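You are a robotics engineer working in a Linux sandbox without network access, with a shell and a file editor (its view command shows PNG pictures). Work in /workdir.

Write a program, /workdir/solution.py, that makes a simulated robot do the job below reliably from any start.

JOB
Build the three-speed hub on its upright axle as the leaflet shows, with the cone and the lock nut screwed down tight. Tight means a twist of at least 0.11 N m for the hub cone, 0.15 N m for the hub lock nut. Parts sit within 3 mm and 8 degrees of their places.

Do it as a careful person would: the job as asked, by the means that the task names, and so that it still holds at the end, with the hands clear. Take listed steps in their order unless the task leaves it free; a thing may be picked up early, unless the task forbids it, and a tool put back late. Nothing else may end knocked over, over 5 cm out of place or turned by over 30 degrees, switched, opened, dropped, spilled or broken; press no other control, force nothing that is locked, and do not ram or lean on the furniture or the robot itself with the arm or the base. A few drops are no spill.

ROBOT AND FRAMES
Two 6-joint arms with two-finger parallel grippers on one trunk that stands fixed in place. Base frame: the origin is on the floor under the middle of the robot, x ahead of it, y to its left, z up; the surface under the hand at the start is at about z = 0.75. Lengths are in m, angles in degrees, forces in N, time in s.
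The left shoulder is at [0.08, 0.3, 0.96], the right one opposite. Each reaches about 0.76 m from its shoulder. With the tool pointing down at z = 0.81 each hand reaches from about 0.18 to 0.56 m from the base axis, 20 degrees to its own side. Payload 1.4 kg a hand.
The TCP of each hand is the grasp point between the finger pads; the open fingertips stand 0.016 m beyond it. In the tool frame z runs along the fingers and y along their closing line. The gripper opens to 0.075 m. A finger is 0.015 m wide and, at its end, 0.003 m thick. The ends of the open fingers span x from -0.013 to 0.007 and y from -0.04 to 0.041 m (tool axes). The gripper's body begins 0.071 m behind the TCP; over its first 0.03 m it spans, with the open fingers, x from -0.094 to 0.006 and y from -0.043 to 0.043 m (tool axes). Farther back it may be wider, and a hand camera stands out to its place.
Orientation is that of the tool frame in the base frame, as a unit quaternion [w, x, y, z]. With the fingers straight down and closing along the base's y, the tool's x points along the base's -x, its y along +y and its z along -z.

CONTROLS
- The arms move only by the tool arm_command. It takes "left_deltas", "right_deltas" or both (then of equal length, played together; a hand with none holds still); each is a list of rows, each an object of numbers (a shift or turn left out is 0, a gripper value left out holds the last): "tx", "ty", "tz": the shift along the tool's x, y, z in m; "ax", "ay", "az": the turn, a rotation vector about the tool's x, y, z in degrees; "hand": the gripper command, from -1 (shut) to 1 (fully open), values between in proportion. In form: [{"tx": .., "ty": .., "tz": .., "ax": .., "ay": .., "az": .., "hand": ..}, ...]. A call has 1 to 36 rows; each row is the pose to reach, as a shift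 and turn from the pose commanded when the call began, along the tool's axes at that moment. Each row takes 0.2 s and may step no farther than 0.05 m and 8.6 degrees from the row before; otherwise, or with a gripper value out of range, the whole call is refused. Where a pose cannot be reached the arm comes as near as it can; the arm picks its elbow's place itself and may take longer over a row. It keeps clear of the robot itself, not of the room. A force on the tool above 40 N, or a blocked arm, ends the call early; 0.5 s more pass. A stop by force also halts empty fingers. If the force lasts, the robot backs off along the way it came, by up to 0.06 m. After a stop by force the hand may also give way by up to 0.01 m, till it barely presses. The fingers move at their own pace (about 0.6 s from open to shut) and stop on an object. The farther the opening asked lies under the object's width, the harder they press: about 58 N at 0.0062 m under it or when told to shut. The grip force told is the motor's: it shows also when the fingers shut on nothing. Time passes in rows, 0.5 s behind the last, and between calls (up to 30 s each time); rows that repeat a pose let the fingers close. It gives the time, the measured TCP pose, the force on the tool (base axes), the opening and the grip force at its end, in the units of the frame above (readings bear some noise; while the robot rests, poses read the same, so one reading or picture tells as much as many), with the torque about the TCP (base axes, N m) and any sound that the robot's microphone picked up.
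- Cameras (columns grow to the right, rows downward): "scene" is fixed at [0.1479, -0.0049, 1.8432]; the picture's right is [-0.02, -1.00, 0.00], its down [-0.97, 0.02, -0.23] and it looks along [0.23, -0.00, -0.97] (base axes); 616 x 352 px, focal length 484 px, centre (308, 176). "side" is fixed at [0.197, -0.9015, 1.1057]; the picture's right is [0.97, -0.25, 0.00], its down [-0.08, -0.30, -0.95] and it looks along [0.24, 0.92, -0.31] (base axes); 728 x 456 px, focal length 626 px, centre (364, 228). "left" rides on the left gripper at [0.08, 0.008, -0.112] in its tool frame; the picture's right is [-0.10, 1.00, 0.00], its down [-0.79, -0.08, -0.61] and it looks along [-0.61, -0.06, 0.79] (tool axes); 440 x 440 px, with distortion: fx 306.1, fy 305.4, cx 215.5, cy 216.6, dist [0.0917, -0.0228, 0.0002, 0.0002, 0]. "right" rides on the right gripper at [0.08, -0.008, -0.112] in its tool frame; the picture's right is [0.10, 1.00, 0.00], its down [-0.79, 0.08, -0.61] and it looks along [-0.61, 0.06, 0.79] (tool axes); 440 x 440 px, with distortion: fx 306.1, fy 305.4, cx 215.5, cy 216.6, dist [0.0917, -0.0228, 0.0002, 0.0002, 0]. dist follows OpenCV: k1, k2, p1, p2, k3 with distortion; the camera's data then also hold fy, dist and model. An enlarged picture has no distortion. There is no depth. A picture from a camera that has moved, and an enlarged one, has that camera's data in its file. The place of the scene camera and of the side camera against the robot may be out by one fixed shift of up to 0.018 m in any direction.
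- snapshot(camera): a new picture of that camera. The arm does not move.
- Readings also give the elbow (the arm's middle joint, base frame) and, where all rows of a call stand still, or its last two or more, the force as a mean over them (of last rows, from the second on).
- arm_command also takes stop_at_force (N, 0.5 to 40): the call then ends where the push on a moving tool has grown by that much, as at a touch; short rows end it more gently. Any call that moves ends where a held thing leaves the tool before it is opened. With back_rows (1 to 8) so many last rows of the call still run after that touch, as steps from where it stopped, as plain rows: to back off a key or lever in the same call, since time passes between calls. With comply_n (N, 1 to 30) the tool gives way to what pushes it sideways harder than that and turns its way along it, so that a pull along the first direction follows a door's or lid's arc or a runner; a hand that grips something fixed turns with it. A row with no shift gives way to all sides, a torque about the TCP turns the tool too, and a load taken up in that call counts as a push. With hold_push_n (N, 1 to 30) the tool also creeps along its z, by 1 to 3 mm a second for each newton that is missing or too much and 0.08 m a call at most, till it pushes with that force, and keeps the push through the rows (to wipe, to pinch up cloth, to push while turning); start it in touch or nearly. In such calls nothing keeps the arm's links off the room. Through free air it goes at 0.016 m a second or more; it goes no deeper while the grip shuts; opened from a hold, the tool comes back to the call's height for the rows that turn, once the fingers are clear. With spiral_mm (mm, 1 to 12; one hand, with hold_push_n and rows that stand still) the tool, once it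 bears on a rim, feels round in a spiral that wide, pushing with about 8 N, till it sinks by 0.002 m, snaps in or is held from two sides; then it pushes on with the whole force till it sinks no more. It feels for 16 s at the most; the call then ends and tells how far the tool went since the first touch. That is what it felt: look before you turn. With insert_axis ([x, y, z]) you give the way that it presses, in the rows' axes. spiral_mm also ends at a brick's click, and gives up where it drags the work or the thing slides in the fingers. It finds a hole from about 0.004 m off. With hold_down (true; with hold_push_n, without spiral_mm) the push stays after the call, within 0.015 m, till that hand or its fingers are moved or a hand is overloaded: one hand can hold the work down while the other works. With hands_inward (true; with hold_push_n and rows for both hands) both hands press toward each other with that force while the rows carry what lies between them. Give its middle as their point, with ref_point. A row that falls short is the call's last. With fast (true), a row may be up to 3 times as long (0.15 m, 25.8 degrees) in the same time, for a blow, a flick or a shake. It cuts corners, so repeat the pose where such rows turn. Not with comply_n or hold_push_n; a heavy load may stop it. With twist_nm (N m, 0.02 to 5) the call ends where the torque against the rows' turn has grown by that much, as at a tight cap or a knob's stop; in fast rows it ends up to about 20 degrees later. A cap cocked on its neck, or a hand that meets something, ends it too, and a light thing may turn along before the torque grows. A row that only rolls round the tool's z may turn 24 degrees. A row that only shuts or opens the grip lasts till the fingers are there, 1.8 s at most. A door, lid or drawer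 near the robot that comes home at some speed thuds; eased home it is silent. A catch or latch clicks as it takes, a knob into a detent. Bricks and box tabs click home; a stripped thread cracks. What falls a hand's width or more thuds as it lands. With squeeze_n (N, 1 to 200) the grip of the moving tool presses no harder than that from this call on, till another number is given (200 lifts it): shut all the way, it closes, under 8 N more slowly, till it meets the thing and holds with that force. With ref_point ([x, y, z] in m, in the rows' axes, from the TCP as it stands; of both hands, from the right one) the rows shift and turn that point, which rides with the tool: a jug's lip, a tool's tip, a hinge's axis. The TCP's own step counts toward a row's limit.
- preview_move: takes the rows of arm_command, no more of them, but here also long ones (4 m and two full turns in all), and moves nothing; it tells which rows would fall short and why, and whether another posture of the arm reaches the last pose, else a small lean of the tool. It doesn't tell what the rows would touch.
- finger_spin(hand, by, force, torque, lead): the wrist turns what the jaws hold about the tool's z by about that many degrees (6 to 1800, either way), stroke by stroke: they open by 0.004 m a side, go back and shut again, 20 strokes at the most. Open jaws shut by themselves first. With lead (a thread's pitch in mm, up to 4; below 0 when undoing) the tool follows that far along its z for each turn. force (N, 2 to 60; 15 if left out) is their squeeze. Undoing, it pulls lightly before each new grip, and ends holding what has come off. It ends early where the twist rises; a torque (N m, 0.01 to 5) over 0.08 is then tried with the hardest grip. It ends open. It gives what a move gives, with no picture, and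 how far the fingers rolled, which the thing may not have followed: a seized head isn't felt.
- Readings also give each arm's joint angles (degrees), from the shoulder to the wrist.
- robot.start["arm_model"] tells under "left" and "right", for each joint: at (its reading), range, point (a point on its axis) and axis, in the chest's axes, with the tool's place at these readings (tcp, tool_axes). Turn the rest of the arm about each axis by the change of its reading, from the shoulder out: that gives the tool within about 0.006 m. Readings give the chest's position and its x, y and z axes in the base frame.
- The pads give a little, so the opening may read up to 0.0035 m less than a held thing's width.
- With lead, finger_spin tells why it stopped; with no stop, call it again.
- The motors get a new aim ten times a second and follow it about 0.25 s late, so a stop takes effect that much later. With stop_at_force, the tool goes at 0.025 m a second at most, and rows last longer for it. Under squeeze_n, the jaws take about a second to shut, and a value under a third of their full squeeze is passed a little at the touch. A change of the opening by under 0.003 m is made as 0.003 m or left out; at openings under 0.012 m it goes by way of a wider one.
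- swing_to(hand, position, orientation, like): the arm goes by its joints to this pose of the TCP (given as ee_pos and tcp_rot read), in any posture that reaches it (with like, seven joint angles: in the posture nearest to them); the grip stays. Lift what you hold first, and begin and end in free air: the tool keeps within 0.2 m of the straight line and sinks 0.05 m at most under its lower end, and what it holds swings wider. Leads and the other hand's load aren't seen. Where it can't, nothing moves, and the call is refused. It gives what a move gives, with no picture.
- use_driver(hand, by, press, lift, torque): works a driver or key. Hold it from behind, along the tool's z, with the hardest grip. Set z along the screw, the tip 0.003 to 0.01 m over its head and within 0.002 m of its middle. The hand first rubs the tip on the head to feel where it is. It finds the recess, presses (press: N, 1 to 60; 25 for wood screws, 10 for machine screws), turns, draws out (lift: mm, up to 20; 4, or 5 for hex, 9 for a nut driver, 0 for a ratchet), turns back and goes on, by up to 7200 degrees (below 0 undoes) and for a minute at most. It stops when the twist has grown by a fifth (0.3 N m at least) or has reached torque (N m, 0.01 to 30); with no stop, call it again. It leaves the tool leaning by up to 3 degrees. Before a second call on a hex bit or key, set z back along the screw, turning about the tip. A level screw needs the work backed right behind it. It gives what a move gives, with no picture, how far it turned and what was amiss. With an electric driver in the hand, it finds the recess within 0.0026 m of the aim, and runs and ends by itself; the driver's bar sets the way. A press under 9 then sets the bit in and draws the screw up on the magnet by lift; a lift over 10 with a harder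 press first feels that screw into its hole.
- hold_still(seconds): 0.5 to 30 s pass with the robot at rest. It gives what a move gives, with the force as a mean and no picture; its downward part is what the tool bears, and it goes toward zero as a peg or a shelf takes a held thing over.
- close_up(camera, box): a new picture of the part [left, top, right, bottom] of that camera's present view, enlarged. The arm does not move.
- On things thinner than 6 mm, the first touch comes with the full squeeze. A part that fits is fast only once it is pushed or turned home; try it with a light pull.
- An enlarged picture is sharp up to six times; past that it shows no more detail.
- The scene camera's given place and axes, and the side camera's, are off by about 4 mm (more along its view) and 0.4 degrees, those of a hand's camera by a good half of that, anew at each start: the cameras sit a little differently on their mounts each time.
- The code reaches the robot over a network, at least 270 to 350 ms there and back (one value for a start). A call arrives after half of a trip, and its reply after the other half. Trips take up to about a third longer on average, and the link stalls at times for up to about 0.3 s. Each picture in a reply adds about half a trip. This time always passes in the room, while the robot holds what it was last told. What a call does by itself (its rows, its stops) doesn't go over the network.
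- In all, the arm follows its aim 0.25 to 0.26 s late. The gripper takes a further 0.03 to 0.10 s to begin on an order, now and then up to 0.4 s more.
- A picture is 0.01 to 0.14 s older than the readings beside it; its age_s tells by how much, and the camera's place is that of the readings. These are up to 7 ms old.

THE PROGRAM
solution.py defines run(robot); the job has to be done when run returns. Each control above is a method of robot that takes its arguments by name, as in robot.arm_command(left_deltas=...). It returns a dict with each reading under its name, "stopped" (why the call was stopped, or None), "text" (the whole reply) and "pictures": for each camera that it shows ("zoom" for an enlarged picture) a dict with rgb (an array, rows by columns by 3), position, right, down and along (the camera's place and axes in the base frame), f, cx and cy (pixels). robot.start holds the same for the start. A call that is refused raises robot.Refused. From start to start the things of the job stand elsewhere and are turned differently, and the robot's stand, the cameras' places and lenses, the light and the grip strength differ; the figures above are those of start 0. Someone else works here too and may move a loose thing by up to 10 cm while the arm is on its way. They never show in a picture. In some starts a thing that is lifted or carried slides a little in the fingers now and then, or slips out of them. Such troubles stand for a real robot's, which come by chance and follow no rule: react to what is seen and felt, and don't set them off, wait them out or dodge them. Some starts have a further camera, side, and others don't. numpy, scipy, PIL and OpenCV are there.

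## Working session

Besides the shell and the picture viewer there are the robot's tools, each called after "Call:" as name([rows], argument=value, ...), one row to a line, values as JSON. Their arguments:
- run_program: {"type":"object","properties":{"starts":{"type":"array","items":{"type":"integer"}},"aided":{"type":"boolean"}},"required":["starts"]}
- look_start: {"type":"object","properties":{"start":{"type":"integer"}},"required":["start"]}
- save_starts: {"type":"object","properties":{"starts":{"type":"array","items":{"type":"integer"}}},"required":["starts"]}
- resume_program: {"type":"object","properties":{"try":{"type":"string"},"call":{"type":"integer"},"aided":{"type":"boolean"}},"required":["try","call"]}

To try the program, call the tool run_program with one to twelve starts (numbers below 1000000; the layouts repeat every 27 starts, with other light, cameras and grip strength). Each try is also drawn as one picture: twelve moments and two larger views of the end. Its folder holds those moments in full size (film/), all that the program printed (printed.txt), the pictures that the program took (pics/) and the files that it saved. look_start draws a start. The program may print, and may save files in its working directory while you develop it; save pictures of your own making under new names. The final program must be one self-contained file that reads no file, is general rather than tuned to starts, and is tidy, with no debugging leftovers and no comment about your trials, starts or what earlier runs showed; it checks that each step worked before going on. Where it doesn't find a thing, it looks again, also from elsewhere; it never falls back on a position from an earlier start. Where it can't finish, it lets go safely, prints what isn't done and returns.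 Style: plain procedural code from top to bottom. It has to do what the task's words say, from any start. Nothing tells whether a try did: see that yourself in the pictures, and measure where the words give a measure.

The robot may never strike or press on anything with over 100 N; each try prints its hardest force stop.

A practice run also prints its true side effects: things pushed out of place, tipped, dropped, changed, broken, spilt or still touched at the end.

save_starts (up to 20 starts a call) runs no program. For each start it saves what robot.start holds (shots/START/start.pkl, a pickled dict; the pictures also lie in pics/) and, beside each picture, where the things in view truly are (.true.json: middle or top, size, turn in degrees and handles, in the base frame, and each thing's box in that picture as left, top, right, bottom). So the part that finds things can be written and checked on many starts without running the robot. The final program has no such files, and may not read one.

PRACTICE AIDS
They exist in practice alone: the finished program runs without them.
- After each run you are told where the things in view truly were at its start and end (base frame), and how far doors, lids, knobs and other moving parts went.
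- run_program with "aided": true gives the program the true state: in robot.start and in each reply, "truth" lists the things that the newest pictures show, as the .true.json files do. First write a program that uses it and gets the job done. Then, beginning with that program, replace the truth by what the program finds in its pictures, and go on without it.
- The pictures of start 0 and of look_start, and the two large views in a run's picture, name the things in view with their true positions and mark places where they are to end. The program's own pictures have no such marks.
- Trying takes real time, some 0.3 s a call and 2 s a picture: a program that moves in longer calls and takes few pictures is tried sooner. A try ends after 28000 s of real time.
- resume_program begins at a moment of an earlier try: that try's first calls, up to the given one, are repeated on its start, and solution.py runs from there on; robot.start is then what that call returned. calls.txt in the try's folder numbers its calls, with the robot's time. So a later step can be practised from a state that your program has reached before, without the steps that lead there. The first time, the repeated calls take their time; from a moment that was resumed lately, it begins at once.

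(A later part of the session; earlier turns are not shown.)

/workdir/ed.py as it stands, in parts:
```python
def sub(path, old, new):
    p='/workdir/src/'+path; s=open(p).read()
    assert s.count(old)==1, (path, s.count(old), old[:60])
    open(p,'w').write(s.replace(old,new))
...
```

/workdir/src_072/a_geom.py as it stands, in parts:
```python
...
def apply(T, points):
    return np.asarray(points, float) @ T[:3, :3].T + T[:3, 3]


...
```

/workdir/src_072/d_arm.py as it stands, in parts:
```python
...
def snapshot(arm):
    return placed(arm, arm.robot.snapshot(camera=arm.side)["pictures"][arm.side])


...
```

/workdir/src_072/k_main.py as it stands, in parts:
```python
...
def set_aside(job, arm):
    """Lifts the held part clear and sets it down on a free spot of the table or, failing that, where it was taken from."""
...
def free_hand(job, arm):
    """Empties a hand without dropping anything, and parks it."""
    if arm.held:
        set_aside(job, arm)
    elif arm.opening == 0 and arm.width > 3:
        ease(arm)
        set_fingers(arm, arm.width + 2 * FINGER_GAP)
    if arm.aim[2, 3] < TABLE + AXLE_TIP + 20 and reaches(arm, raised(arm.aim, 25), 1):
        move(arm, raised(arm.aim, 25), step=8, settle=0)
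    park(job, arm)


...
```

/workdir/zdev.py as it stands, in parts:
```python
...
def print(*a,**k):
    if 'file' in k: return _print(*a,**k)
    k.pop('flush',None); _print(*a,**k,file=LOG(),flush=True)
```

View /tmp/m525.png

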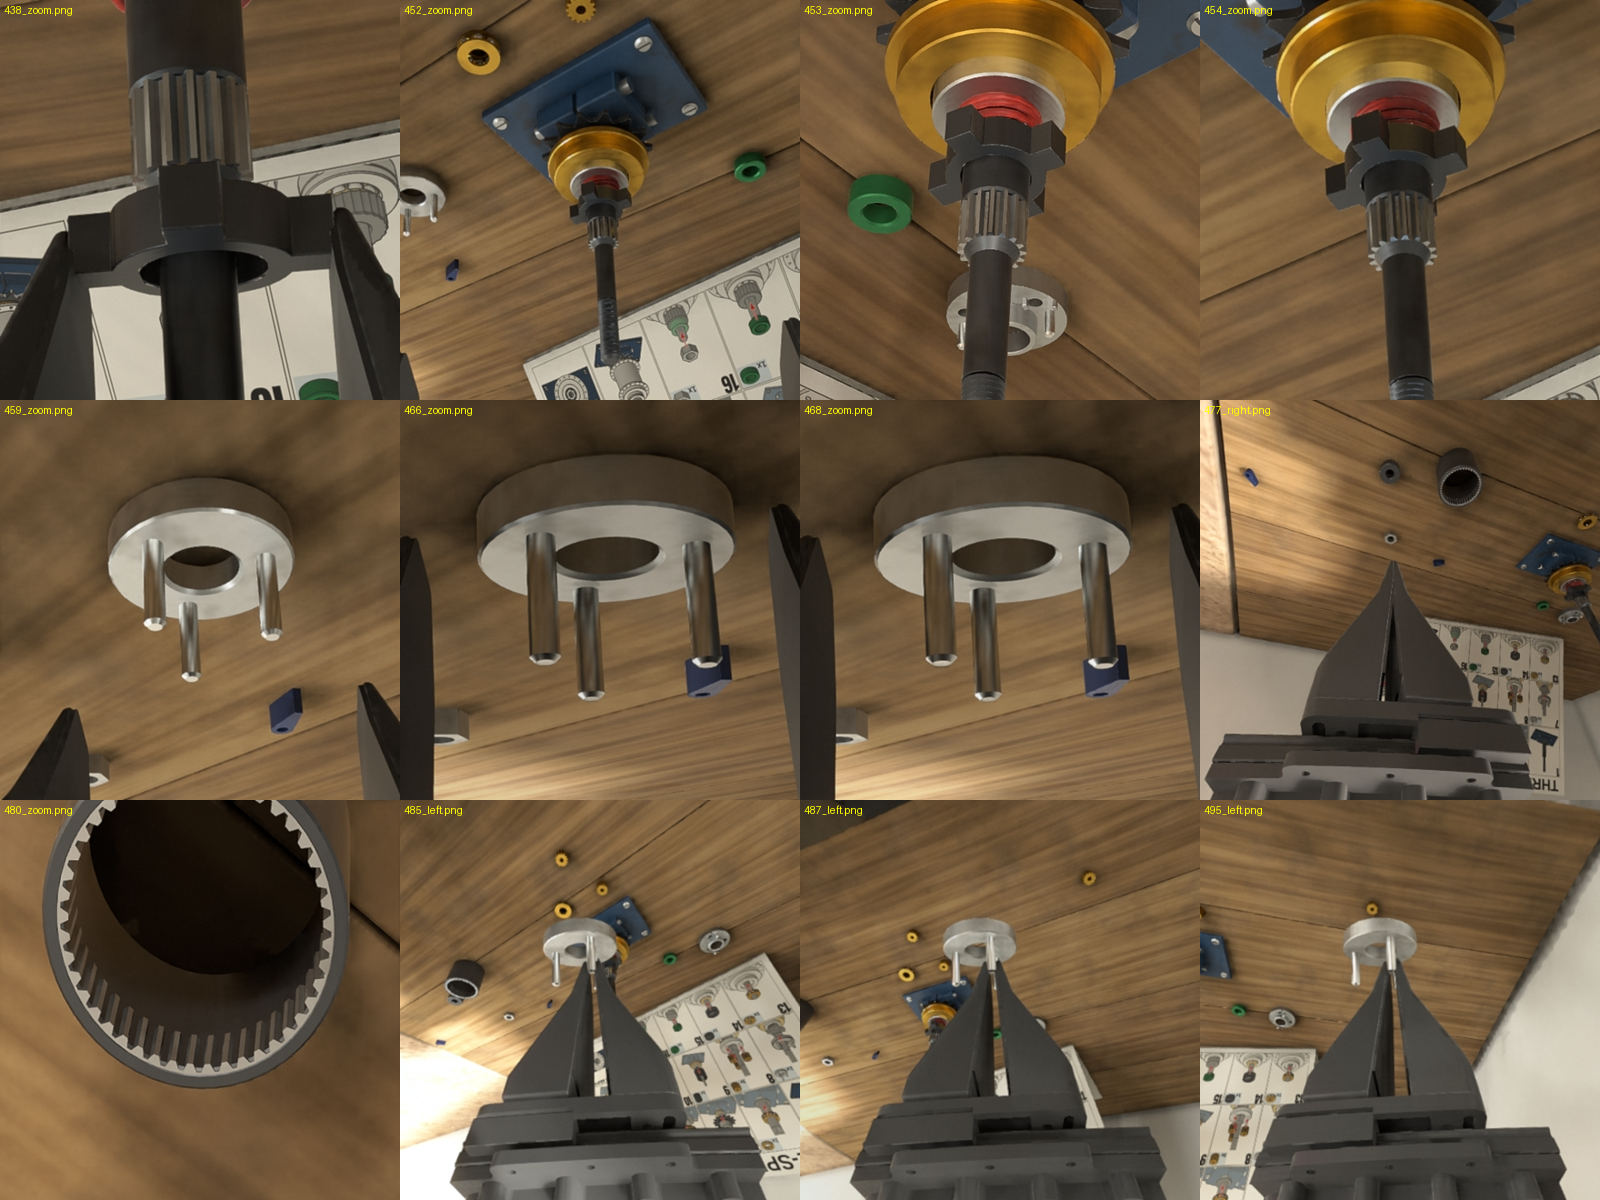

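```bash
cd /workdir; ls -ld --time-style=full-iso runs/07[0-2]_* final_072.py runs/069_* | awk '{print $7,$9}'; nproc; sed -n 200,310p src/i_handle.py; grep -n "CARRIER\b\|PLATE\b" src/b_parts.py
```

```text
05:51:50.411148329 final_072.py
05:12:36.369044539 runs/069_start513
05:14:30.661049360 runs/069_start514
04:49:13.208985356 runs/069_start515
05:10:10.157038372 runs/069_start516
05:15:19.585051423 runs/069_start517
05:09:09.337035807 runs/069_start518
05:08:59.561035394 runs/069_start519
05:08:10.513033326 runs/069_start520
05:13:59.465048044 runs/069_start521
05:13:00.945045576 runs/069_start522
05:10:41.793039706 runs/069_start523
04:18:57.939769180 runs/069_start524
05:26:52.641080655 runs/070_start506
05:26:37.309080008 runs/070_start510
05:26:48.893080497 runs/070_start513
05:26:27.085079577 runs/070_start514
05:26:52.053080630 runs/070_start515
05:26:25.389079506 runs/070_start518
05:26:39.625080106 runs/070_start521
05:26:39.465080099 runs/070_start524
05:45:12.129127030 runs/071_start506
05:48:36.789135662 runs/071_start510
05:47:55.413133917 runs/071_start513
05:50:38.745140806 runs/071_start514
05:47:03.917131745 runs/071_start515
05:47:19.769132413 runs/071_start518
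05:48:32.757135492 runs/071_start521
05:46:17.697129795 runs/071_start524
06:14:19.657200738 runs/072_start525
06:47:27.897284598 runs/072_start526
06:44:48.649277881 runs/072_start527
06:51:12.737294082 runs/072_start528
06:51:21.833294465 runs/072_start529
06:46:56.237283263 runs/072_start530
06:47:32.445284790 runs/072_start531
06:49:54.481290781 runs/072_start532
06:48:31.329287274 runs/072_start533
06:50:44.545292892 runs/072_start534
06:49:43.257290307 runs/072_start535
06:51:13.949294133 runs/072_start536
2
    while (left := held_height(arm) - height) > 0.7 and slack > 0:
        off = (line - held_pose(arm))[:3, 3]
        down = np.clip(left, 2, step if left > 15 else min(step, 5))
        if not move(arm, nudged(arm.aim, np.r_[0.7 * off[:2] * (off[2] < guided), -down, 0, 0, 0]), step=6, settle=0):
            return False
        slack = min(press, slack - down + left - (held_height(arm) - height))
        note("+", np.r_[-(line - held_pose(arm))[:2, 3], held_height(arm), arm.reply[arm.side + "_force"][2]].round(1))
    note("lower", height)
    return left <= 0.7


def wiggle(arm, middle, radius, twist=0.0):
    """Draws the aim once round a small circle, twisting to and fro, so that a part that bears on a rim finds its way in."""
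    angles = np.arange(0, 450, 45)
    sizes = np.minimum(np.minimum(np.arange(1, 11), np.arange(10, 0, -1)) / 2, 1)
    follow(arm, [nudged(middle, size * np.r_[radius * toward(angle), 0, 0, twist * np.sin(np.radians(2 * angle))])
                 for angle, size in zip(angles, sizes)] + [middle])


def work_down(arm, height, step, guided=0.0, near=0.0):
    """Lowers the held part to a height, or to within near of it, wiggling it where it catches. Tells whether it got there."""
    line, wiggles = held_pose(arm), 0
    while not lower(arm, height, step, guided) and held_height(arm) > height + near:
        caught = held_height(arm)
        while held_height(arm) > caught - 1.5:
            if wiggles == 4:
                return False
            wiggles += 1
            back = np.clip((line - held_pose(arm))[:3, 3], -4, 4) * (1, 1, 0) * (guided > 0)
            keyed = arm.held.kind in (CLUTCH, CARRIER, PLANET, GEAR_RING, PLATE, PAWL)
            wiggle(arm, pose(back) @ arm.aim, 1.5 + 1.5 * wiggles, 1.5 * wiggles * keyed)
            note("wiggle", wiggles, (held_pose(arm) - line)[:2, 3], held_height(arm), arm.reply[arm.side + "_force"])
        guided = 0
    return True


def put_down(job, arm, at):
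    """Sets the held part down on the table. One that has tipped in the fingers is let go when its rim touches."""
    part = arm.held
    arm.grip, arm.bias = inverse(arm.hold), np.eye(4)
    make_room(job, arm, raised(at, 25) @ arm.hold)
    travel(job, arm, raised(at, 25) @ arm.hold)
    lower(arm, -2, 6, press=7)
    if held_height(arm) > 6 + 0.4 * part.kind.radius:
        raise Trouble(f"the {part.kind.name} does not get down to the table")
    let_go(arm)
    part.pose = upright(part.pose, 0, part.pose)
    look_at_part(job, arm, part, 8)


def roll_over(arm, ahead):
    """Drags the loosely held part over its rim, which bears on the table, till the hand sinks as the part tilts."""
    set_fingers(arm, 0, squeeze_n=6)
    low = tool_now(arm)[2, 3] - 0.15 * arm.held.kind.width
    for _ in range(9):
        height = tool_now(arm)[2, 3]
        if height <= low or not move(arm, pose(5 * ahead + UP * (height - 15 - arm.aim[2, 3])) @ arm.aim, settle=0):
            break
        note("+", tool_now(arm)[:3, 3].round(1))
    note("lower", low)


def lower_to_table(arm):
    """Lowers the held part, however it is tilted, till it bears on the table."""
    lower(arm, held_pose(arm)[2, 3] - apply(held_pose(arm), arm.held.kind.studs)[:, 2].min() - 6, 5, press=8)


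def stand_up(job, part, way):
    """Turns a tipped part over by pitching the hand, rolls it the rest of the way on the table, and looks how it lies then."""
    arm = way.arm
    note("TURNOVER", part.kind.name, arm.side, way.pitch, way.grip, way.gap, way.end, way.roll, way.at[:2, 3], yaw_of(way.at))
    take(job, part, way)
    make_room(job, arm, way.at)
    travel(job, arm, raised(way.at, part.kind.radius + 15))
    lower_to_table(arm)
    if way.roll:
        roll_over(arm, way.roll * toward(yaw_of(way.at)))
    let_go(arm)
    job.parts = [other for other in job.parts if other is not part]
    search(job, way.at[:3, 3])


def tilt_up(job, part):
    """Turns the tipped shell toward upright by pitching the hand, lets it settle on the table, and looks how it lies then.

    Held by its wall it may sag, so there it is pressed flat, loosely held, and the finger is drawn out of its bore.
    """
    way, kind = choose_tilting(job, part), part.kind
    arm = way.arm
    note("TURNOVER", kind.name, arm.side, way.pitch, way.grip, way.gap, way.end, way.at[:3, 3], yaw_of(way.at))
    take(job, part, way)
    move(arm, raised(arm.aim, 20), step=8, settle=0)
    make_room(job, arm, way.at)
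    travel(job, arm, raised(way.at, 45))
    lower_to_table(arm)
    if way.flatten:
        set_fingers(arm, 0, squeeze_n=10)
        lower(arm, held_height(arm) + FLAT_HEIGHT - tool_now(arm)[2, 3], 5, press=50)
    note("peek", arm)
    ease(arm)
    part.pose, arm.held = held_pose(arm), None
    set_fingers(arm, WIDEST)
    if way.flatten:
        move(arm, pose(-25 * toward(heading((part.pose @ kind.shape[0]["frame"])[:, 2]))) @ arm.aim, step=8, settle=0)
    move(arm, raised(tool_now(arm), 50), step=8, settle=0)
    park(job, arm)
    job.parts = [other for other in job.parts if other is not part]
    search(job, apply(part.pose, kind.height / 2 * UP))


# ---------------------------------------------------------------- lining a part up, with the other hand's camera watching
87:CARRIER = make_kind("planet carrier", "grey", [slab(0.6, 7.4, 20.5, 8.27), slab(7.4, 8, 19.9, 9.2, edges="t")]
92:PLATE = make_kind("pawl plate", "grey", [slab(0, 7.9, 20.5, 8.2, *[circle(2.42, T[:2, 3], 24) for T in PLANET_PINS]),
106:ORDER = [LARGE_CAGE, DRIVER, BALL_RING, SPRING, CLUTCH, CARRIER, PLANET, PLANET, PLANET, GEAR_RING, PLATE, PAWL, PAWL,
110:    (LARGE_CAGE, 90), (DRIVER, 180), (DRIVER, 122), (BALL_RING, 180), (SPRING, 90), (CLUTCH, 90, 45), (CARRIER, 180),
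111:    (CARRIER, 120, 30), (PLANET, 90, 180 / 14), (GEAR_RING, 90), (GEAR_RING, 180), (PLATE, 90, 90), (PLATE, 174.5, 90),
112:    (PLATE, 174.5, 270), (PAWL, 90, 80), (SMALL_CAGE, 90), (CONE, 90), (SPACER, 90), (NUT, 90, 30))]
```

```bash
cd /workdir && sed -n 1,114p src/b_parts.py; grep -n "def park" -A22 src/*.py; grep -n "def make_arm" -A22 src/*.py; ls *.py *.sh 2>/dev/null
```

```text
# ---------------------------------------------------------------- the stand and the parts (origin: middle of the underside)

AXLE_TIP = 160.9
SUN_TOP = 92.3
LEAD = 1.0
STAND = ([slab(0, 4.8, oblong(35, 55))]
         + [slab(4.8, 6.05, circle(4.4, (27 * a, 47 * b))) for a in (1, -1) for b in (1, -1)]
         + [slab(4.8, 18.4, oblong(21.9, 25.9), edges="t"), slab(18.4, 25.2, 9, edges=""), slab(25.2, 27.8, 12.9)])
AXLE = [slab(27.8, 79.5, 7.75, edges="ts"), slab(79.5, SUN_TOP, 7.4, edges=""), slab(SUN_TOP, 94.9, 4.72, edges=""),
        slab(94.9, 127.2, 4.72), slab(127.2, AXLE_TIP - 1, 4.75, edges="s"), slab(AXLE_TIP - 1, AXLE_TIP, 3.8, edges="t")]
STAND_POINTS = studs(STAND + AXLE + [slab(4, 4.8, oblong(35 - inset, 55 - inset)) for inset in (2.5, 5, 8)])
FINGER_RIM = np.array([(0, 13.8), (1, 14.2), (1.8, 14.9), (2.5, 14.2), (2.9, 13), (7.2, -12), (15, -31)])
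PLANET_PINS = [spin(angle) @ pose((14.25, 0, 8)) for angle in (-30, 90, 210)]
PAWL_PINS = [spin(angle) @ pose((15.5, 0, 8), (0, 0, 90)) for angle in (0, 180)]


def finger_rims(width):
    """The outer rims of the two fingers as the hand's camera sees them, and their pose in the tool's frame."""
    line = np.r_[FINGER_RIM, FINGER_RIM[-2:0:-1]] + (width / 2, 0)
    return [slab(5.9, 6, line * (sign, 1), edges="t") for sign in (1, -1)], pose(turn=np.full(3, 120 / 3 ** 0.5))


def ball_cage(radius, bore):
    return [slab(0, 0.8, radius, bore), slab(0.8, 6.1, radius - 1, bore + 1, edges=""), slab(6.1, 6.9, radius, bore)]


def pins(places, radius, top):
    return [piece for T in places for piece in (slab(8, top - 0.8, circle(radius, T[:2, 3], 24)),
                                                slab(top - 0.8, top, circle(radius - 0.8, T[:2, 3], 24), edges="t"))]


def make_kind(name, colour, shape, period, width, band, grips=None, middle=0.0):
    """A kind of part. It looks the same every period degrees (0: round).

    The fingers take it by its width, in a band of heights round the point (middle, 0); grips lists the headings
    that the hand may have against it.
    """
    points = studs(shape)
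    return SimpleNamespace(name=name, colour=colour, shape=shape, period=period, width=width, band=band,
                           grips=range(0, 360, 10) if grips is None else grips, middle=middle, studs=points,
                           radius=np.linalg.norm(points[:, :2] - (middle, 0), axis=1).max(), height=points[:, 2].max(),
                           grasp=middle, aside=0.0, proper=None)


def tipped_kind(kind, tilt, side=0.0):
    """A kind as it may lie after a fall: tilted toward x, over its side at that heading. It is taken across its widest place."""
    frame = pose(turn=(0, tilt, 0)) @ spin(-side)
    points = apply(frame, kind.studs)
    low, high = points.min(0), points.max(0)
    widest = points[(points[:, 1] < low[1] + 0.5) | (points[:, 1] > high[1] - 0.5)]
    x, y, z = (widest.min(0) + widest.max(0)) / 2
    shape = [{**piece, "frame": pose((-x, -y, -low[2])) @ frame} for piece in kind.shape]
    period = kind.period if tilt == 180 else 180 if kind in REVERSIBLE and kind is not PAWL else 360
    tipped = make_kind("tipped " + kind.name, kind.colour, shape, period, high[1] - low[1],
                       (max(0.4, z - low[2] - 4), z - low[2] + 4), None if tilt > 170 else (0, 180))
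    tipped.proper = kind
    return tipped


def tipped_shell(tilt, rest, level, aside, width):
    """The shell as it may lie after a fall, with the tilt of its next rest on the way to upright.

    It is too wide for the fingers but at its neck and at the wall of its open end: that level of its axis, and so far aside.
    """
    tipped = tipped_kind(SHELL, tilt)
    tipped.grasp, _, z = apply(tipped.shape[0]["frame"], (0, 0, level))
    tipped.rest, tipped.aside, tipped.width, tipped.band = rest, aside, width, (z - 10, z - 2)
    return tipped


SPROCKET_OUTLINE = toothed(14, [(-0.37, 25.1), (-0.07, 31.2), (0.07, 31.2), (0.37, 25.1)])
PLANET_OUTLINE = toothed(14, [(-0.36, 5.83), (-0.14, 7.08), (0.14, 7.08), (0.36, 5.83)])
PAWL_OUTLINE = [4.03 * toward(angle)[:2] for angle in np.linspace(80, 280, 25)] + [(14.45, -1.42), (14.45, 1.42)]
CLUTCH_OUTLINE = [apply(spin(angle), corner)[:2] for angle in range(0, 360, 90)
                  for corner in [(17, -3.5, 0), (17, 3.5, 0)] + [12 * toward(a) for a in np.linspace(17, 73, 10)]]

LARGE_CAGE = make_kind("large ball cage", "brass", ball_cage(12.87, 8.47), 0, 25.7, (1, 7))
DRIVER = make_kind("sprocket driver", "grey", [
    slab(0, 2.5, SPROCKET_OUTLINE, 8.27), slab(2.5, 6.05, 18.65, 8.27, edges="ts"), slab(6.05, 23.7, 16.24, 8.27, edges="s"),
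    slab(23.7, 24.8, 15.65, 9.4, edges="t")], 360 / 14, 32.5, (15, 25))
BALL_RING = make_kind("brass ball ring", "brass", [
    slab(0.6, 2.6, 28, 16.4, edges="bs"), slab(2.6, 3.2, 27.4, 16.5, edges="t"), slab(3.2, 11.2, 24.8, 16.35, edges="ts"),
    slab(11.2, 11.8, 24.2, 16.35, edges="t")], 0, 49.6, (4.5, 12))
SPRING = make_kind("red spring", "red", [slab(0, 0.6, 10.5, 9.2, edges="b"), slab(0.6, 8.2, 10.8, 8.9, edges="s"),
                                         slab(8.2, 8.8, 10.5, 9.2, edges="t")], 0, 22, (1, 8.5))
CLUTCH = make_kind("sliding clutch", "grey", [slab(0, 7.8, CLUTCH_OUTLINE, 8.34)], 90, 34, (1, 8), range(0, 360, 90))
CARRIER = make_kind("planet carrier", "grey", [slab(0.6, 7.4, 20.5, 8.27), slab(7.4, 8, 19.9, 9.2, edges="t")]
                    + pins(PLANET_PINS, 2.2, 27.1), 120, 41, (1, 8))
PLANET = make_kind("planet gear", "brass", [slab(0, 12, PLANET_OUTLINE, 2.37)], 360 / 14, 13, (4, 12))
GEAR_RING = make_kind("gear ring", "grey", [slab(0, 41.9, 24.4, 22, edges="bs"), slab(30, 42.3, 22, 20.3, edges=""),
                                            slab(41.9, 42.4, 23.9, 22, edges="t")], 0, 48.8, (30, 42))
PLATE = make_kind("pawl plate", "grey", [slab(0, 7.9, 20.5, 8.2, *[circle(2.42, T[:2, 3], 24) for T in PLANET_PINS]),
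                                         slab(7.9, 15.6, 10.6, 8.2, edges="ts"), slab(15.6, 16, 10.2, 8.6, edges="t")]
                  + pins(PAWL_PINS, 1.82, 17), 360, 41, (1.5, 8))
PAWL = make_kind("blue pawl", "blue", [slab(0, 8.85, PAWL_OUTLINE, 2)], 360, 18.5, (3, 9), (0, 90, 180, 270), 5.2)
SHELL = make_kind("hub shell", "grey", [
    slab(0, 4.3, 27.8, 25, edges="bs"), slab(4.3, 6.55, 36), slab(6.55, 62.3, 27.8, edges="s"), slab(62.3, 64.6, 36),
    slab(64.6, 72.7, 27.9, edges="ts"), slab(72.7, 79.8, 19.05, 5.36, edges="ts"), slab(79.8, 83.2, 19.05, 11.46, edges="s"),
    slab(83.2, 84, 18.25, 12.26, edges="t")], 0, 38.1, (74.5, 84))
SMALL_CAGE = make_kind("small ball cage", "brass", ball_cage(10.88, 5.48), 0, 21.8, (1, 7))
CONE = make_kind("hub cone", "grey", [slab(0, 10.2, 12.2, 4.85), slab(10.2, 10.8, 11.6, 5.95, edges="t")],
                 0, 24.5, (3, 11))
SPACER = make_kind("green spacer", "green", [slab(0.5, 7.4, 10.03, 5.3), slab(7.4, 8.05, 9.5, 6.05, edges="t")],
                   0, 20, (1, 8))
NUT = make_kind("lock nut", "grey", [slab(0, 8, circle(9.86, corners=6), 5.22)], 60, 17, (1.5, 8), range(0, 360, 60))
ORDER = [LARGE_CAGE, DRIVER, BALL_RING, SPRING, CLUTCH, CARRIER, PLANET, PLANET, PLANET, GEAR_RING, PLATE, PAWL, PAWL,
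         SHELL, SMALL_CAGE, CONE, SPACER, NUT]
REVERSIBLE = [LARGE_CAGE, SPRING, CLUTCH, PLANET, PAWL, SMALL_CAGE, SPACER, NUT]
TIPPED = [tipped_kind(*rest) for rest in (
    (LARGE_CAGE, 90), (DRIVER, 180), (DRIVER, 122), (BALL_RING, 180), (SPRING, 90), (CLUTCH, 90, 45), (CARRIER, 180),
    (CARRIER, 120, 30), (PLANET, 90, 180 / 14), (GEAR_RING, 90), (GEAR_RING, 180), (PLATE, 90, 90), (PLATE, 174.5, 90),
    (PLATE, 174.5, 270), (PAWL, 90, 80), (SMALL_CAGE, 90), (CONE, 90), (SPACER, 90), (NUT, 90, 30))]
SHELL_ON_SIDE = tipped_shell(90, 0, 83, 0, 38.1)
TIPPED += [tipped_shell(180, 90, 0, 28.5, 15.5), tipped_shell(131, 90, 0, 28.5, 15.5), SHELL_ON_SIDE]
src/e_room.py:125:def parking_pose(arm):
src/e_room.py-126-    return tool_pose(arm.points[0] * (1, 1, 0) + (270, 0, 980), 0, 15)
src/e_room.py-127-
src/e_room.py-128-
src/e_room.py:129:def park(job, arm):
src/e_room.py-130-    if np.abs(difference(arm.aim, parking_pose(arm))).max() > 3:
src/e_room.py-131-        travel(job, arm, parking_pose(arm), settle=1)
src/e_room.py-132-        regain_command(arm)
src/d_arm.py:20:def make_arm(robot, side):
src/d_arm.py-21-    model = robot.start["arm_model"][side]
src/d_arm.py-22-    chest = np.eye(4)
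src/d_arm.py-23-    chest[:3, :3], chest[:3, 3] = np.transpose(robot.start["chest axes"]), np.multiply(robot.start["chest position"], 1000)
src/d_arm.py-24-    home = pose(np.multiply(model["tcp"], 1000), Rotation.from_matrix(np.transpose(model["tool_axes"])).as_rotvec(degrees=True))
src/d_arm.py-25-    arm = SimpleNamespace(robot=robot, side=side, outward=1 if side == "left" else -1, home=chest @ home,
src/d_arm.py-26-                          rest=np.array(model["at"])[JOINTS], limits=np.array(model["range"])[JOINTS],
src/d_arm.py-27-                          points=apply(chest, np.array(model["point"])[JOINTS] * 1000),
src/d_arm.py-28-                          axes=unit(np.array(model["axis"])[JOINTS]) @ chest[:3, :3].T,
src/d_arm.py-29-                          flaws=USUAL_FLAWS, opening=WIDEST, width=WIDEST, held=None, grip=None, hold=None, adrift=True,
src/d_arm.py-30-                          bias=np.eye(4), post=None, reply=robot.start)
src/d_arm.py-31-    arm.stated_mount = inverse(arm.home) @ make_view(robot.start["pictures"][side]).stated
src/d_arm.py-32-    arm.mount = arm.stated_mount.copy()
src/d_arm.py-33-    arm.read = arm.command = arm.home
src/d_arm.py-34-    arm.aim = true_pose(arm, arm.home)
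src/d_arm.py-35-    return arm
src/d_arm.py-36-
src/d_arm.py-37-
src/d_arm.py-38-def forward(arm, joints):
src/d_arm.py-39-    """The tool's pose at these joint angles, and its change for each joint (per radian)."""
src/d_arm.py-40-    turns = Rotation.from_rotvec(arm.axes * (joints - arm.rest)[:, None], degrees=True).as_matrix()
src/d_arm.py-41-    R, t, axes, points = np.eye(3), np.zeros(3), [], []
src/d_arm.py-42-    for turn, axis, point in zip(turns, arm.axes, arm.points):
chk.py
dev.py
e1.py
e2.py
e3.py
e4.py
e5.py
e6.py
e7.py
ed.py
fin.py
final.py
final_069.py
final_072.py
lay.py
lg.sh
lib0.py
mk.sh
mont.py
p1.py
p2.py
sh.sh
shapes0.py
sm.sh
solution.py
st.py
t1.py
t10.py
t100.py
t11.py
t12.py
t13.py
t14.py
t15.py
t16.py
t17.py
t18.py
t19.py
t2.py
t20.py
t21.py
t22.py
t23.py
t24.py
t25.py
t26.py
t27.py
t28.py
t29.py
t3.py
t30.py
t31.py
t32.py
t33.py
t34.py
t35.py
t36.py
t37.py
t4.py
t40.py
t41.py
t42.py
t43.py
t44.py
t45.py
t5.py
t50.py
t51.py
t52.py
t53.py
t54.py
t55.py
t56.py
t57.py
t58.py
t59.py
t6.py
t60.py
t61.py
t62.py
t63.py
t64.py
t65.py
t66.py
t67.py
t68.py
t69.py
t7.py
t70.py
t71.py
t72.py
t73.py
t74.py
t75.py
t76.py
t77.py
t78.py
t79.py
t8.py
t80.py
t81.py
t82.py
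t83.py
t84.py
t85.py
t86.py
t87.py
t88.py
t89.py
t9.py
t90.py
t91.py
t92.py
t93.py
t94.py
t95.py
t96.py
t97.py
t98.py
t99.py
tidy1.py
x1.py
x10.py
x11.py
x12.py
x13.py
x14.py
x15.py
x16.py
x17.py
x18.py
x19.py
x2.py
x20.py
x21.py
x22.py
x23.py
x3.py
x4.py
x5.py
x6.py
x7.py
x8.py
x9.py
zdev.py
```

```bash
cd /workdir && cat > solution.py <<'E'
def run(robot):
    def show(tag, r):
        print(tag, r.get("stopped"), {k: r.get(k) for k in ("left_width", "left_grasp_force", "right_width", "right_grasp_force", "left_ee_pos")})
    show("start", robot.start)
    print(robot.start.get("text"))
    for i in range(3):
        show("still", robot.hold_still(seconds=0.7))
    robot.snapshot(camera="left")
    show("up", robot.arm_command(left_deltas=[{"tz": -0.008}, {"tz": -0.016}, {"tz": -0.016}]))
    robot.snapshot(camera="left")
    show("down", robot.arm_command(left_deltas=[{"tz": 0.008}, {"tz": 0.016}, {"tz": 0.016}]))
E
grep -n "def travel" -A32 src/e_room.py; grep -n "def free_spots" -A18 src/*.py; grep -n "def obstacles" -A20 src/*.py;  grep -n "def riding_solids" -A12 src/*.py; grep -n "^class" -A6 src/*.py
```

```text
106:def travel(job, arm, goal, settle=2):
107-    """Takes the tool to a pose through free air, aiming higher by as much as its load pulls it down."""
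108-    if arm.adrift or np.linalg.norm(difference(tool_now(arm), arm.aim)[:3]) > 6:
109-        note("adrift", arm.side, arm.adrift, difference(tool_now(arm), arm.aim))
110-        regain_command(arm)
111-    if arm.held:
112-        sags = np.arange(arm.aim[2, 3] - tool_now(arm)[2, 3], 0, -3)
113-        goal = next((raised(goal, sag) for sag in sags if reaches(arm, raised(goal, sag), 1.5)), goal)
114-    corners = plan_route(job, arm, arm.aim, goal)
115-    if corners is None:
116-        raise Trouble(f"the {arm.side} arm has no clear way")
117-    rows = []
118-    for A, B in zip(corners, corners[1:]):
119-        if np.abs(difference(A, B)).max() > 0.5:
120-            rows += between(arm, A, B, 25 if arm.held else 35, 7.5) + [B]
121-    if not follow(arm, rows + [goal] * settle):
122-        raise Trouble(f"the {arm.side} arm was stopped on its way: {arm.reply['stopped']}")
123-
124-
125-def parking_pose(arm):
126-    return tool_pose(arm.points[0] * (1, 1, 0) + (270, 0, 980), 0, 15)
127-
128-
129-def park(job, arm):
130-    if np.abs(difference(arm.aim, parking_pose(arm))).max() > 3:
131-        travel(job, arm, parking_pose(arm), settle=1)
132-        regain_command(arm)
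src/h_plan.py:198:def free_spots(job, part, width=240, most=10):
src/h_plan.py-199-    """Places on the table to put a part down between two grips, the roomiest and nearest to the robot's middle first."""
src/h_plan.py-200-    points = obstacles(job, job.arms[0], part, pose((0, 0, 3000)))[:, :2]
src/h_plan.py-201-    spots = [np.array([x, y]) for x in range(300, 481, 20) for y in job.stand[1, 3] + np.arange(-width, width + 1, 20)]
src/h_plan.py-202-    rooms = [np.linalg.norm(points - spot, axis=1).min() - part.kind.radius for spot in spots]
src/h_plan.py-203-    costs = [np.hypot(spot[0] - 380, spot[1]) / 5 - min(room, 70) for spot, room in zip(spots, rooms)]
src/h_plan.py-204-    chosen = []
src/h_plan.py-205-    for k in np.argsort(costs, kind="stable"):
src/h_plan.py-206-        if rooms[k] > 25 and tuple(spots[k]) not in job.tried and all(np.linalg.norm(spots[k] - other) > 55 for other in chosen):
src/h_plan.py-207-            chosen.append(spots[k])
src/h_plan.py-208-    return chosen[:most]
src/h_plan.py-209-
src/h_plan.py-210-
src/h_plan.py-211-def picks(job, part, gap, lowest=0.0):
src/h_plan.py-212-    """The ways in which a hand can take a part from the table, wherever it is to go."""
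src/h_plan.py-213-    most, grips = 2 if part.kind is PAWL else 1, range(0, 360, 90) if part.kind.proper in REVERSIBLE else part.kind.grips
src/h_plan.py-214-    for pitch, arm in product(PITCHES + (-10, -20, -25, -30), job.arms):
src/h_plan.py-215-        least = abs(pitch) / 10 if lowest else abs(pitch - 20) / 15
src/h_plan.py-216-        least += extent(arm, part.pose[:3, 3]) / 400 + 2 * job.tried.count((arm.side, pitch))
src/e_room.py:35:def obstacles(job, arm, without=None, other_at=None):
src/e_room.py-36-    """Points on all that the arm has to keep clear of."""
src/e_room.py-37-    points = [job.fixed_points]
src/e_room.py-38-    points += [apply(part.pose, part.kind.studs) for part in job.parts if part is not arm.held and part is not without]
src/e_room.py-39-    other = other_arm(job, arm)
src/e_room.py-40-    for solid in gripper_solids(other.width):
src/e_room.py-41-        halfway = (solid.corners[:, None] + solid.corners[None])[np.triu_indices(len(solid.corners))] / 2
src/e_room.py-42-        points.append(apply(other.aim if other_at is None else other_at, halfway))
src/e_room.py-43-    return np.concatenate(points)
src/e_room.py-44-
src/e_room.py-45-
src/e_room.py-46-def other_arm(job, arm):
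src/e_room.py-47-    return job.arms[1] if arm is job.arms[0] else job.arms[0]
src/e_room.py-48-
src/e_room.py-49-
src/e_room.py-50-def clearance(job, T, solids, points, floor=True):
src/e_room.py-51-    """About how far solids that ride on the tool at pose T stay from the points, the walls and the table."""
src/e_room.py-52-    local = apply(inverse(T), points)
src/e_room.py-53-    local = local[np.linalg.norm(local - (-10, 0, -90), axis=1) < 240]
src/e_room.py-54-    corners = apply(T, np.concatenate([solid.corners for solid in solids]))
src/e_room.py-55-    gaps = [distance_to(solid, local).min() for solid in solids if len(local)]
src/e_room.py:60:def riding_solids(arm):
src/e_room.py-61-    """The gripper and its load, as they hang from the pose that the tool is aimed at."""
src/e_room.py-62-    if arm.held is None:
src/e_room.py-63-        return gripper_solids(max(arm.width, arm.opening))
src/e_room.py-64-    kind, hang = arm.held.kind, inverse(arm.aim) @ tool_now(arm)
src/e_room.py-65-    load = apply(arm.grip, prism(kind.radius, 0, kind.height) + (kind.middle, 0, 0))
src/e_room.py-66-    return tuple(convex(apply(hang, corners)) for corners in [load] + [solid.corners for solid in gripper_solids(arm.width)])
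src/e_room.py-67-
src/e_room.py-68-
src/e_room.py-69-def lifted(arm, T, height, within):
src/e_room.py-70-    """T raised to a height and drawn in toward the arm's base as far as needed."""
src/e_room.py-71-    out = pose((0, 0, max(0, height - T[2, 3]))) @ T
src/e_room.py-72-    inward = pose(-10 * toward(bearing(arm, T[:3, 3])))
src/a_geom.py:19:class Trouble(Exception):
src/a_geom.py-20-    """A step did not work out."""
src/a_geom.py-21-
src/a_geom.py-22-
src/a_geom.py:23:class Lost(Trouble):
src/a_geom.py-24-    """A part is no longer where it was thought to be."""
src/a_geom.py-25-
src/a_geom.py-26-    def __init__(self, part, how):
src/a_geom.py-27-        super().__init__(f"the {part.kind.name} {how}")
src/a_geom.py-28-        self.part = part
src/a_geom.py-29-
```

Call:
resume_program(try="072_start525", call=422)

```text
start 525: the program ran to its end; ended at 628 s after 7 calls; force stops 0; side effects: gearhub carrier is still touched; picture: runs/073_start525/film.png
truly, at the start (base frame, m): large hub ball cage middle [0.332, 0.053, 0.753], turned 111.0 degrees; sprocket driver middle [0.294, -0.015, 0.762], turned 5.0 degrees; brass ball ring middle [0.252, 0.181, 0.756], turned 127.0 degrees; red clutch spring middle [0.42, 0.404, 0.754], turned 103.0 degrees; sliding clutch middle [0.264, 0.3, 0.754], turned 85.0 degrees; planet carrier middle [0.434, -0.039, 0.764], turned 91.0 degrees; toothed gear ring middle [0.376, -0.132, 0.771], turned 16.0 degrees; pawl plate middle [0.547, 0.219, 0.759], turned -21.0 degrees; hub shell middle [0.273, -0.255, 0.792], turned 178.0 degrees; small hub ball cage middle [0.376, 0.068, 0.753], turned -172.0 degrees; green axle spacer middle [0.543, 0.151, 0.754], turned 10.0 degrees; planet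 gear middle [0.331, 0.344, 0.756], turned -42.0 degrees; planet gear middle [0.323, 0.111, 0.756], turned -149.0 degrees; planet gear middle [0.38, 0.129, 0.756], turned 99.0 degrees; blue pawl middle [0.517, -0.08, 0.755], turned 21.0 degrees; blue pawl middle [0.478, -0.361, 0.755], turned -62.0 degrees
truly, at the end (base frame, m): large hub ball cage middle [0.445, 0.095, 0.782], turned 145.0 degrees; sprocket driver middle [0.445, 0.095, 0.793], turned -28.0 degrees; brass ball ring middle [0.446, 0.095, 0.795], turned -159.0 degrees; red clutch spring middle [0.445, 0.095, 0.81], turned 84.0 degrees; sliding clutch middle [0.445, 0.095, 0.819], turned -8.0 degrees; planet carrier middle [0.431, -0.043, 0.764], turned 144.0 degrees; toothed gear ring middle [0.376, -0.132, 0.771], turned 16.0 degrees; pawl plate middle [0.547, 0.219, 0.759], turned -21.0 degrees; hub shell middle [0.273, -0.255, 0.792], turned 178.0 degrees; small hub ball cage middle [0.376, 0.068, 0.753], turned -172.0 degrees; green axle spacer middle [0.543, 0.151, 0.754], turned 10.0 degrees; planet gear middle [0.331, 0.344, 0.756], turned -42.0 degrees; planet gear middle [0.323, 0.111, 0.756], turned -149.0 degrees; planet gear middle [0.38, 0.129, 0.756], turned 99.0 degrees; blue pawl middle [0.517, -0.08, 0.755], turned 21.0 degrees; blue pawl middle [0.478, -0.361, 0.755], turned -62.0 degrees
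start stopped in row 4 (left hand): the held thing left the tool; the commanded pose is now the measured one {'left_width': 0.003, 'left_grasp_force': 59.1, 'right_width': 0.0749, 'right_grasp_force': 0.0, 'left_ee_pos': [0.4332, -0.0324, 0.7839]}
t: 619.1
left_ee_pos: [0.4332, -0.0324, 0.7839]
left_tcp_rot: [0.274, 0.341, 0.896, -0.078]
left_force: [-0.4, -0.1, -0.1]
left_ft_torque: [0.01, 0.0, 0.01]
left_width: 0.003
left_grasp_force: 59.1
left_joint angles: [42.8, 42.8, 0.0, 96.0, 8.3, 93.4, 0.2]
left_elbow: [0.2059, 0.1649, 1.1539]
right_ee_pos: [0.3353, -0.2916, 0.9824]
right_tcp_rot: [0.136, 0.015, 0.991, 0.011]
right_force: [0.2, -0.2, -0.5]
right_ft_torque: [0.0, 0.01, 0.02]
right_width: 0.0749
right_grasp_force: 0.0
right_joint angles: [0.9, -4.2, 0.0, 107.5, 61.1, 89.2, 2.7]
right_elbow: [0.061, -0.2999, 1.223]
left joints allow a turn about the tool's z of: [120.0, -120.0]
chest position: [-0.0001, -0.0, 0.96]
chest axes: [[1.0, 0.0, 0.0], [0.0, 1.0, 0.0], [0.0, 0.0, 1.0]]
stopped in row 4 (left hand): the held thing left the tool; the commanded pose is now the measured one
still None {'left_width': 0.003, 'left_grasp_force': 58.7, 'right_width': 0.0749, 'right_grasp_force': 0.1, 'left_ee_pos': [0.4333, -0.0325, 0.784]}
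still None {'left_width': 0.003, 'left_grasp_force': 59.1, 'right_width': 0.0749, 'right_grasp_force': 0.0, 'left_ee_pos': [0.4333, -0.0325, 0.784]}
still None {'left_width': 0.003, 'left_grasp_force': 59.4, 'right_width': 0.0749, 'right_grasp_force': 0.1, 'left_ee_pos': [0.4333, -0.0325, 0.784]}
up None {'left_width': 0.003, 'left_grasp_force': 58.9, 'right_width': 0.0749, 'right_grasp_force': 0.0, 'left_ee_pos': [0.4241, -0.0245, 0.7908]}
down None {'left_width': 0.003, 'left_grasp_force': 59.1, 'right_width': 0.0749, 'right_grasp_force': 0.1, 'left_ee_pos': [0.4306, -0.0302, 0.7839]}
```

```bash
cd /workdir && grep -n "^FINGER_GAP\|^WIDEST\|^TABLE" -B1 -A1 src/*.py; grep -n "width > \|width < " src/*.py; cat > solution.py <<'E'
import numpy as np
from scipy.spatial.transform import Rotation
def run(robot):
    def show(tag, r):
        print(tag, r.get("stopped"), {k: r.get(k) for k in ("left_width", "right_width", "right_grasp_force", "left_ee_pos")})
    show("shut empty", robot.arm_command(right_deltas=[{"hand": -1}] * 2))
    show("still", robot.hold_still(seconds=0.7))
    r = robot.arm_command(left_deltas=[{"hand": 2 * 11 / 75 - 1}] * 2)
    show("open", r)
    w, x, y, z = r["left_tcp_rot"]
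    up = Rotation.from_quat([x, y, z, w]).inv().apply([0, 0, 1])
    show("up", robot.arm_command(left_deltas=[dict(zip(("tx", "ty", "tz"), (up * h).tolist())) for h in (0.008, 0.016, 0.025, 0.05, 0.05)]))
    show("shut empty", robot.arm_command(left_deltas=[{"hand": -1}] * 2))
E
```

```text
src/d_arm.py-3-JOINTS = [0, 1, 3, 4, 5, 6]
src/d_arm.py:4:WIDEST = 75.0
src/d_arm.py-5-# An arm's flaws: six joint offsets, two sag factors, its base's shift and tilt, its hand's shift and turn.
--
src/e_room.py-2-
src/e_room.py:3:TABLE = 750.0
src/e_room.py-4-TRUNK = (convex(box((-400, 174), (-700, 700), (0, 862))), *(convex(prism(62, 860, 1020) + (70, y, 0)) for y in (300, -300)))
--
src/h_plan.py-2-
src/h_plan.py:3:FINGER_GAP = 4.0
src/h_plan.py-4-SWING_GAP = 7.5
src/g_search.py:205:        if near and area > max(45, 0.1 * width ** 2) and width < 190 and (area > bulky or not cut[labels == k].any()):
src/i_handle.py:575:        if -4.5 < arm.width - width < (1.2 if kind is NUT else 3):
src/i_handle.py:577:        goal = raised(goal, 1.5 if arm.width > width else -1)
src/k_main.py:205:    elif arm.opening == 0 and arm.width > 3:
```

Call:
resume_program(try="072_start525", call=422)

```text
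start 525: the program ran to its end; ended at 627 s after 5 calls; force stops 0; side effects: none; picture: runs/074_start525/film.png
truly, at the start (base frame, m): large hub ball cage middle [0.332, 0.053, 0.753], turned 111.0 degrees; sprocket driver middle [0.294, -0.015, 0.762], turned 5.0 degrees; brass ball ring middle [0.252, 0.181, 0.756], turned 127.0 degrees; red clutch spring middle [0.42, 0.404, 0.754], turned 103.0 degrees; sliding clutch middle [0.264, 0.3, 0.754], turned 85.0 degrees; planet carrier middle [0.434, -0.039, 0.764], turned 91.0 degrees; toothed gear ring middle [0.376, -0.132, 0.771], turned 16.0 degrees; pawl plate middle [0.547, 0.219, 0.759], turned -21.0 degrees; hub shell middle [0.273, -0.255, 0.792], turned 178.0 degrees; small hub ball cage middle [0.376, 0.068, 0.753], turned -172.0 degrees; green axle spacer middle [0.543, 0.151, 0.754], turned 10.0 degrees; planet gear middle [0.331, 0.344, 0.756], turned -42.0 degrees; planet gear middle [0.323, 0.111, 0.756], turned -149.0 degrees; planet gear middle [0.38, 0.129, 0.756], turned 99.0 degrees; blue pawl middle [0.517, -0.08, 0.755], turned 21.0 degrees; blue pawl middle [0.478, -0.361, 0.755], turned -62.0 degrees
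truly, at the end (base frame, m): sprocket driver middle [0.445, 0.095, 0.793], turned -28.0 degrees; brass ball ring middle [0.446, 0.095, 0.795], turned -159.0 degrees; sliding clutch middle [0.445, 0.095, 0.819], turned -8.0 degrees; planet carrier middle [0.434, -0.046, 0.764], turned 144.0 degrees; toothed gear ring middle [0.376, -0.132, 0.771], turned 16.0 degrees; pawl plate middle [0.547, 0.219, 0.759], turned -21.0 degrees; hub shell middle [0.273, -0.255, 0.792], turned 178.0 degrees; small hub ball cage middle [0.376, 0.068, 0.753], turned -172.0 degrees; green axle spacer middle [0.543, 0.151, 0.754], turned 10.0 degrees; planet gear middle [0.331, 0.344, 0.756], turned -42.0 degrees; planet gear middle [0.323, 0.111, 0.756], turned -149.0 degrees; planet gear middle [0.38, 0.129, 0.756], turned 99.0 degrees; blue pawl middle [0.517, -0.08, 0.755], turned 21.0 degrees; blue pawl middle [0.478, -0.361, 0.755], turned -62.0 degrees; hub cone middle [0.406, -0.206, 0.755], turned -144.0 degrees; hub lock nut middle [0.498, -0.171, 0.754], turned 178.0 degrees
shut empty None {'left_width': 0.003, 'right_width': 0.0, 'right_grasp_force': 43.1, 'left_ee_pos': [0.4333, -0.0325, 0.784]}
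still None {'left_width': 0.003, 'right_width': 0.0, 'right_grasp_force': 43.5, 'left_ee_pos': [0.4333, -0.0325, 0.784]}
open None {'left_width': 0.011, 'right_width': 0.0, 'right_grasp_force': 42.7, 'left_ee_pos': [0.4331, -0.0326, 0.784]}
up None {'left_width': 0.011, 'right_width': 0.0, 'right_grasp_force': 43.2, 'left_ee_pos': [0.4297, -0.0328, 0.831]}
shut empty None {'left_width': 0.0, 'right_width': 0.0, 'right_grasp_force': 43.0, 'left_ee_pos': [0.4295, -0.0326, 0.8314]}
```

```bash
cd /workdir && python3 - <<'E'
from ed import sub
sub('k_main.py','''    """Empties a hand without dropping anything, and parks it."""
    if arm.held:
        set_aside(job, arm)
    elif arm.opening == 0 and arm.width > 3:''','''    """Empties a hand without dropping anything, and parks it. Fingers that are not quite shut have caught a pin or a rim."""
    if arm.held:
        set_aside(job, arm)
    elif arm.opening == 0 and arm.width > 0.8:''')
E
python3 fin.py /workdir/solution.py && diff final_072.py solution.py; cp solution.py final_075.py; python3 -c "import ast;ast.parse(open('solution.py').read())"
```

```text
2706 lines; longest 130 False
2601c2601
<     """Empties a hand without dropping anything, and parks it."""
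---
>     """Empties a hand without dropping anything, and parks it. Fingers that are not quite shut have caught a pin or a rim."""
2604c2604
<     elif arm.opening == 0 and arm.width > 3:
---
>     elif arm.opening == 0 and arm.width > 0.8:
```

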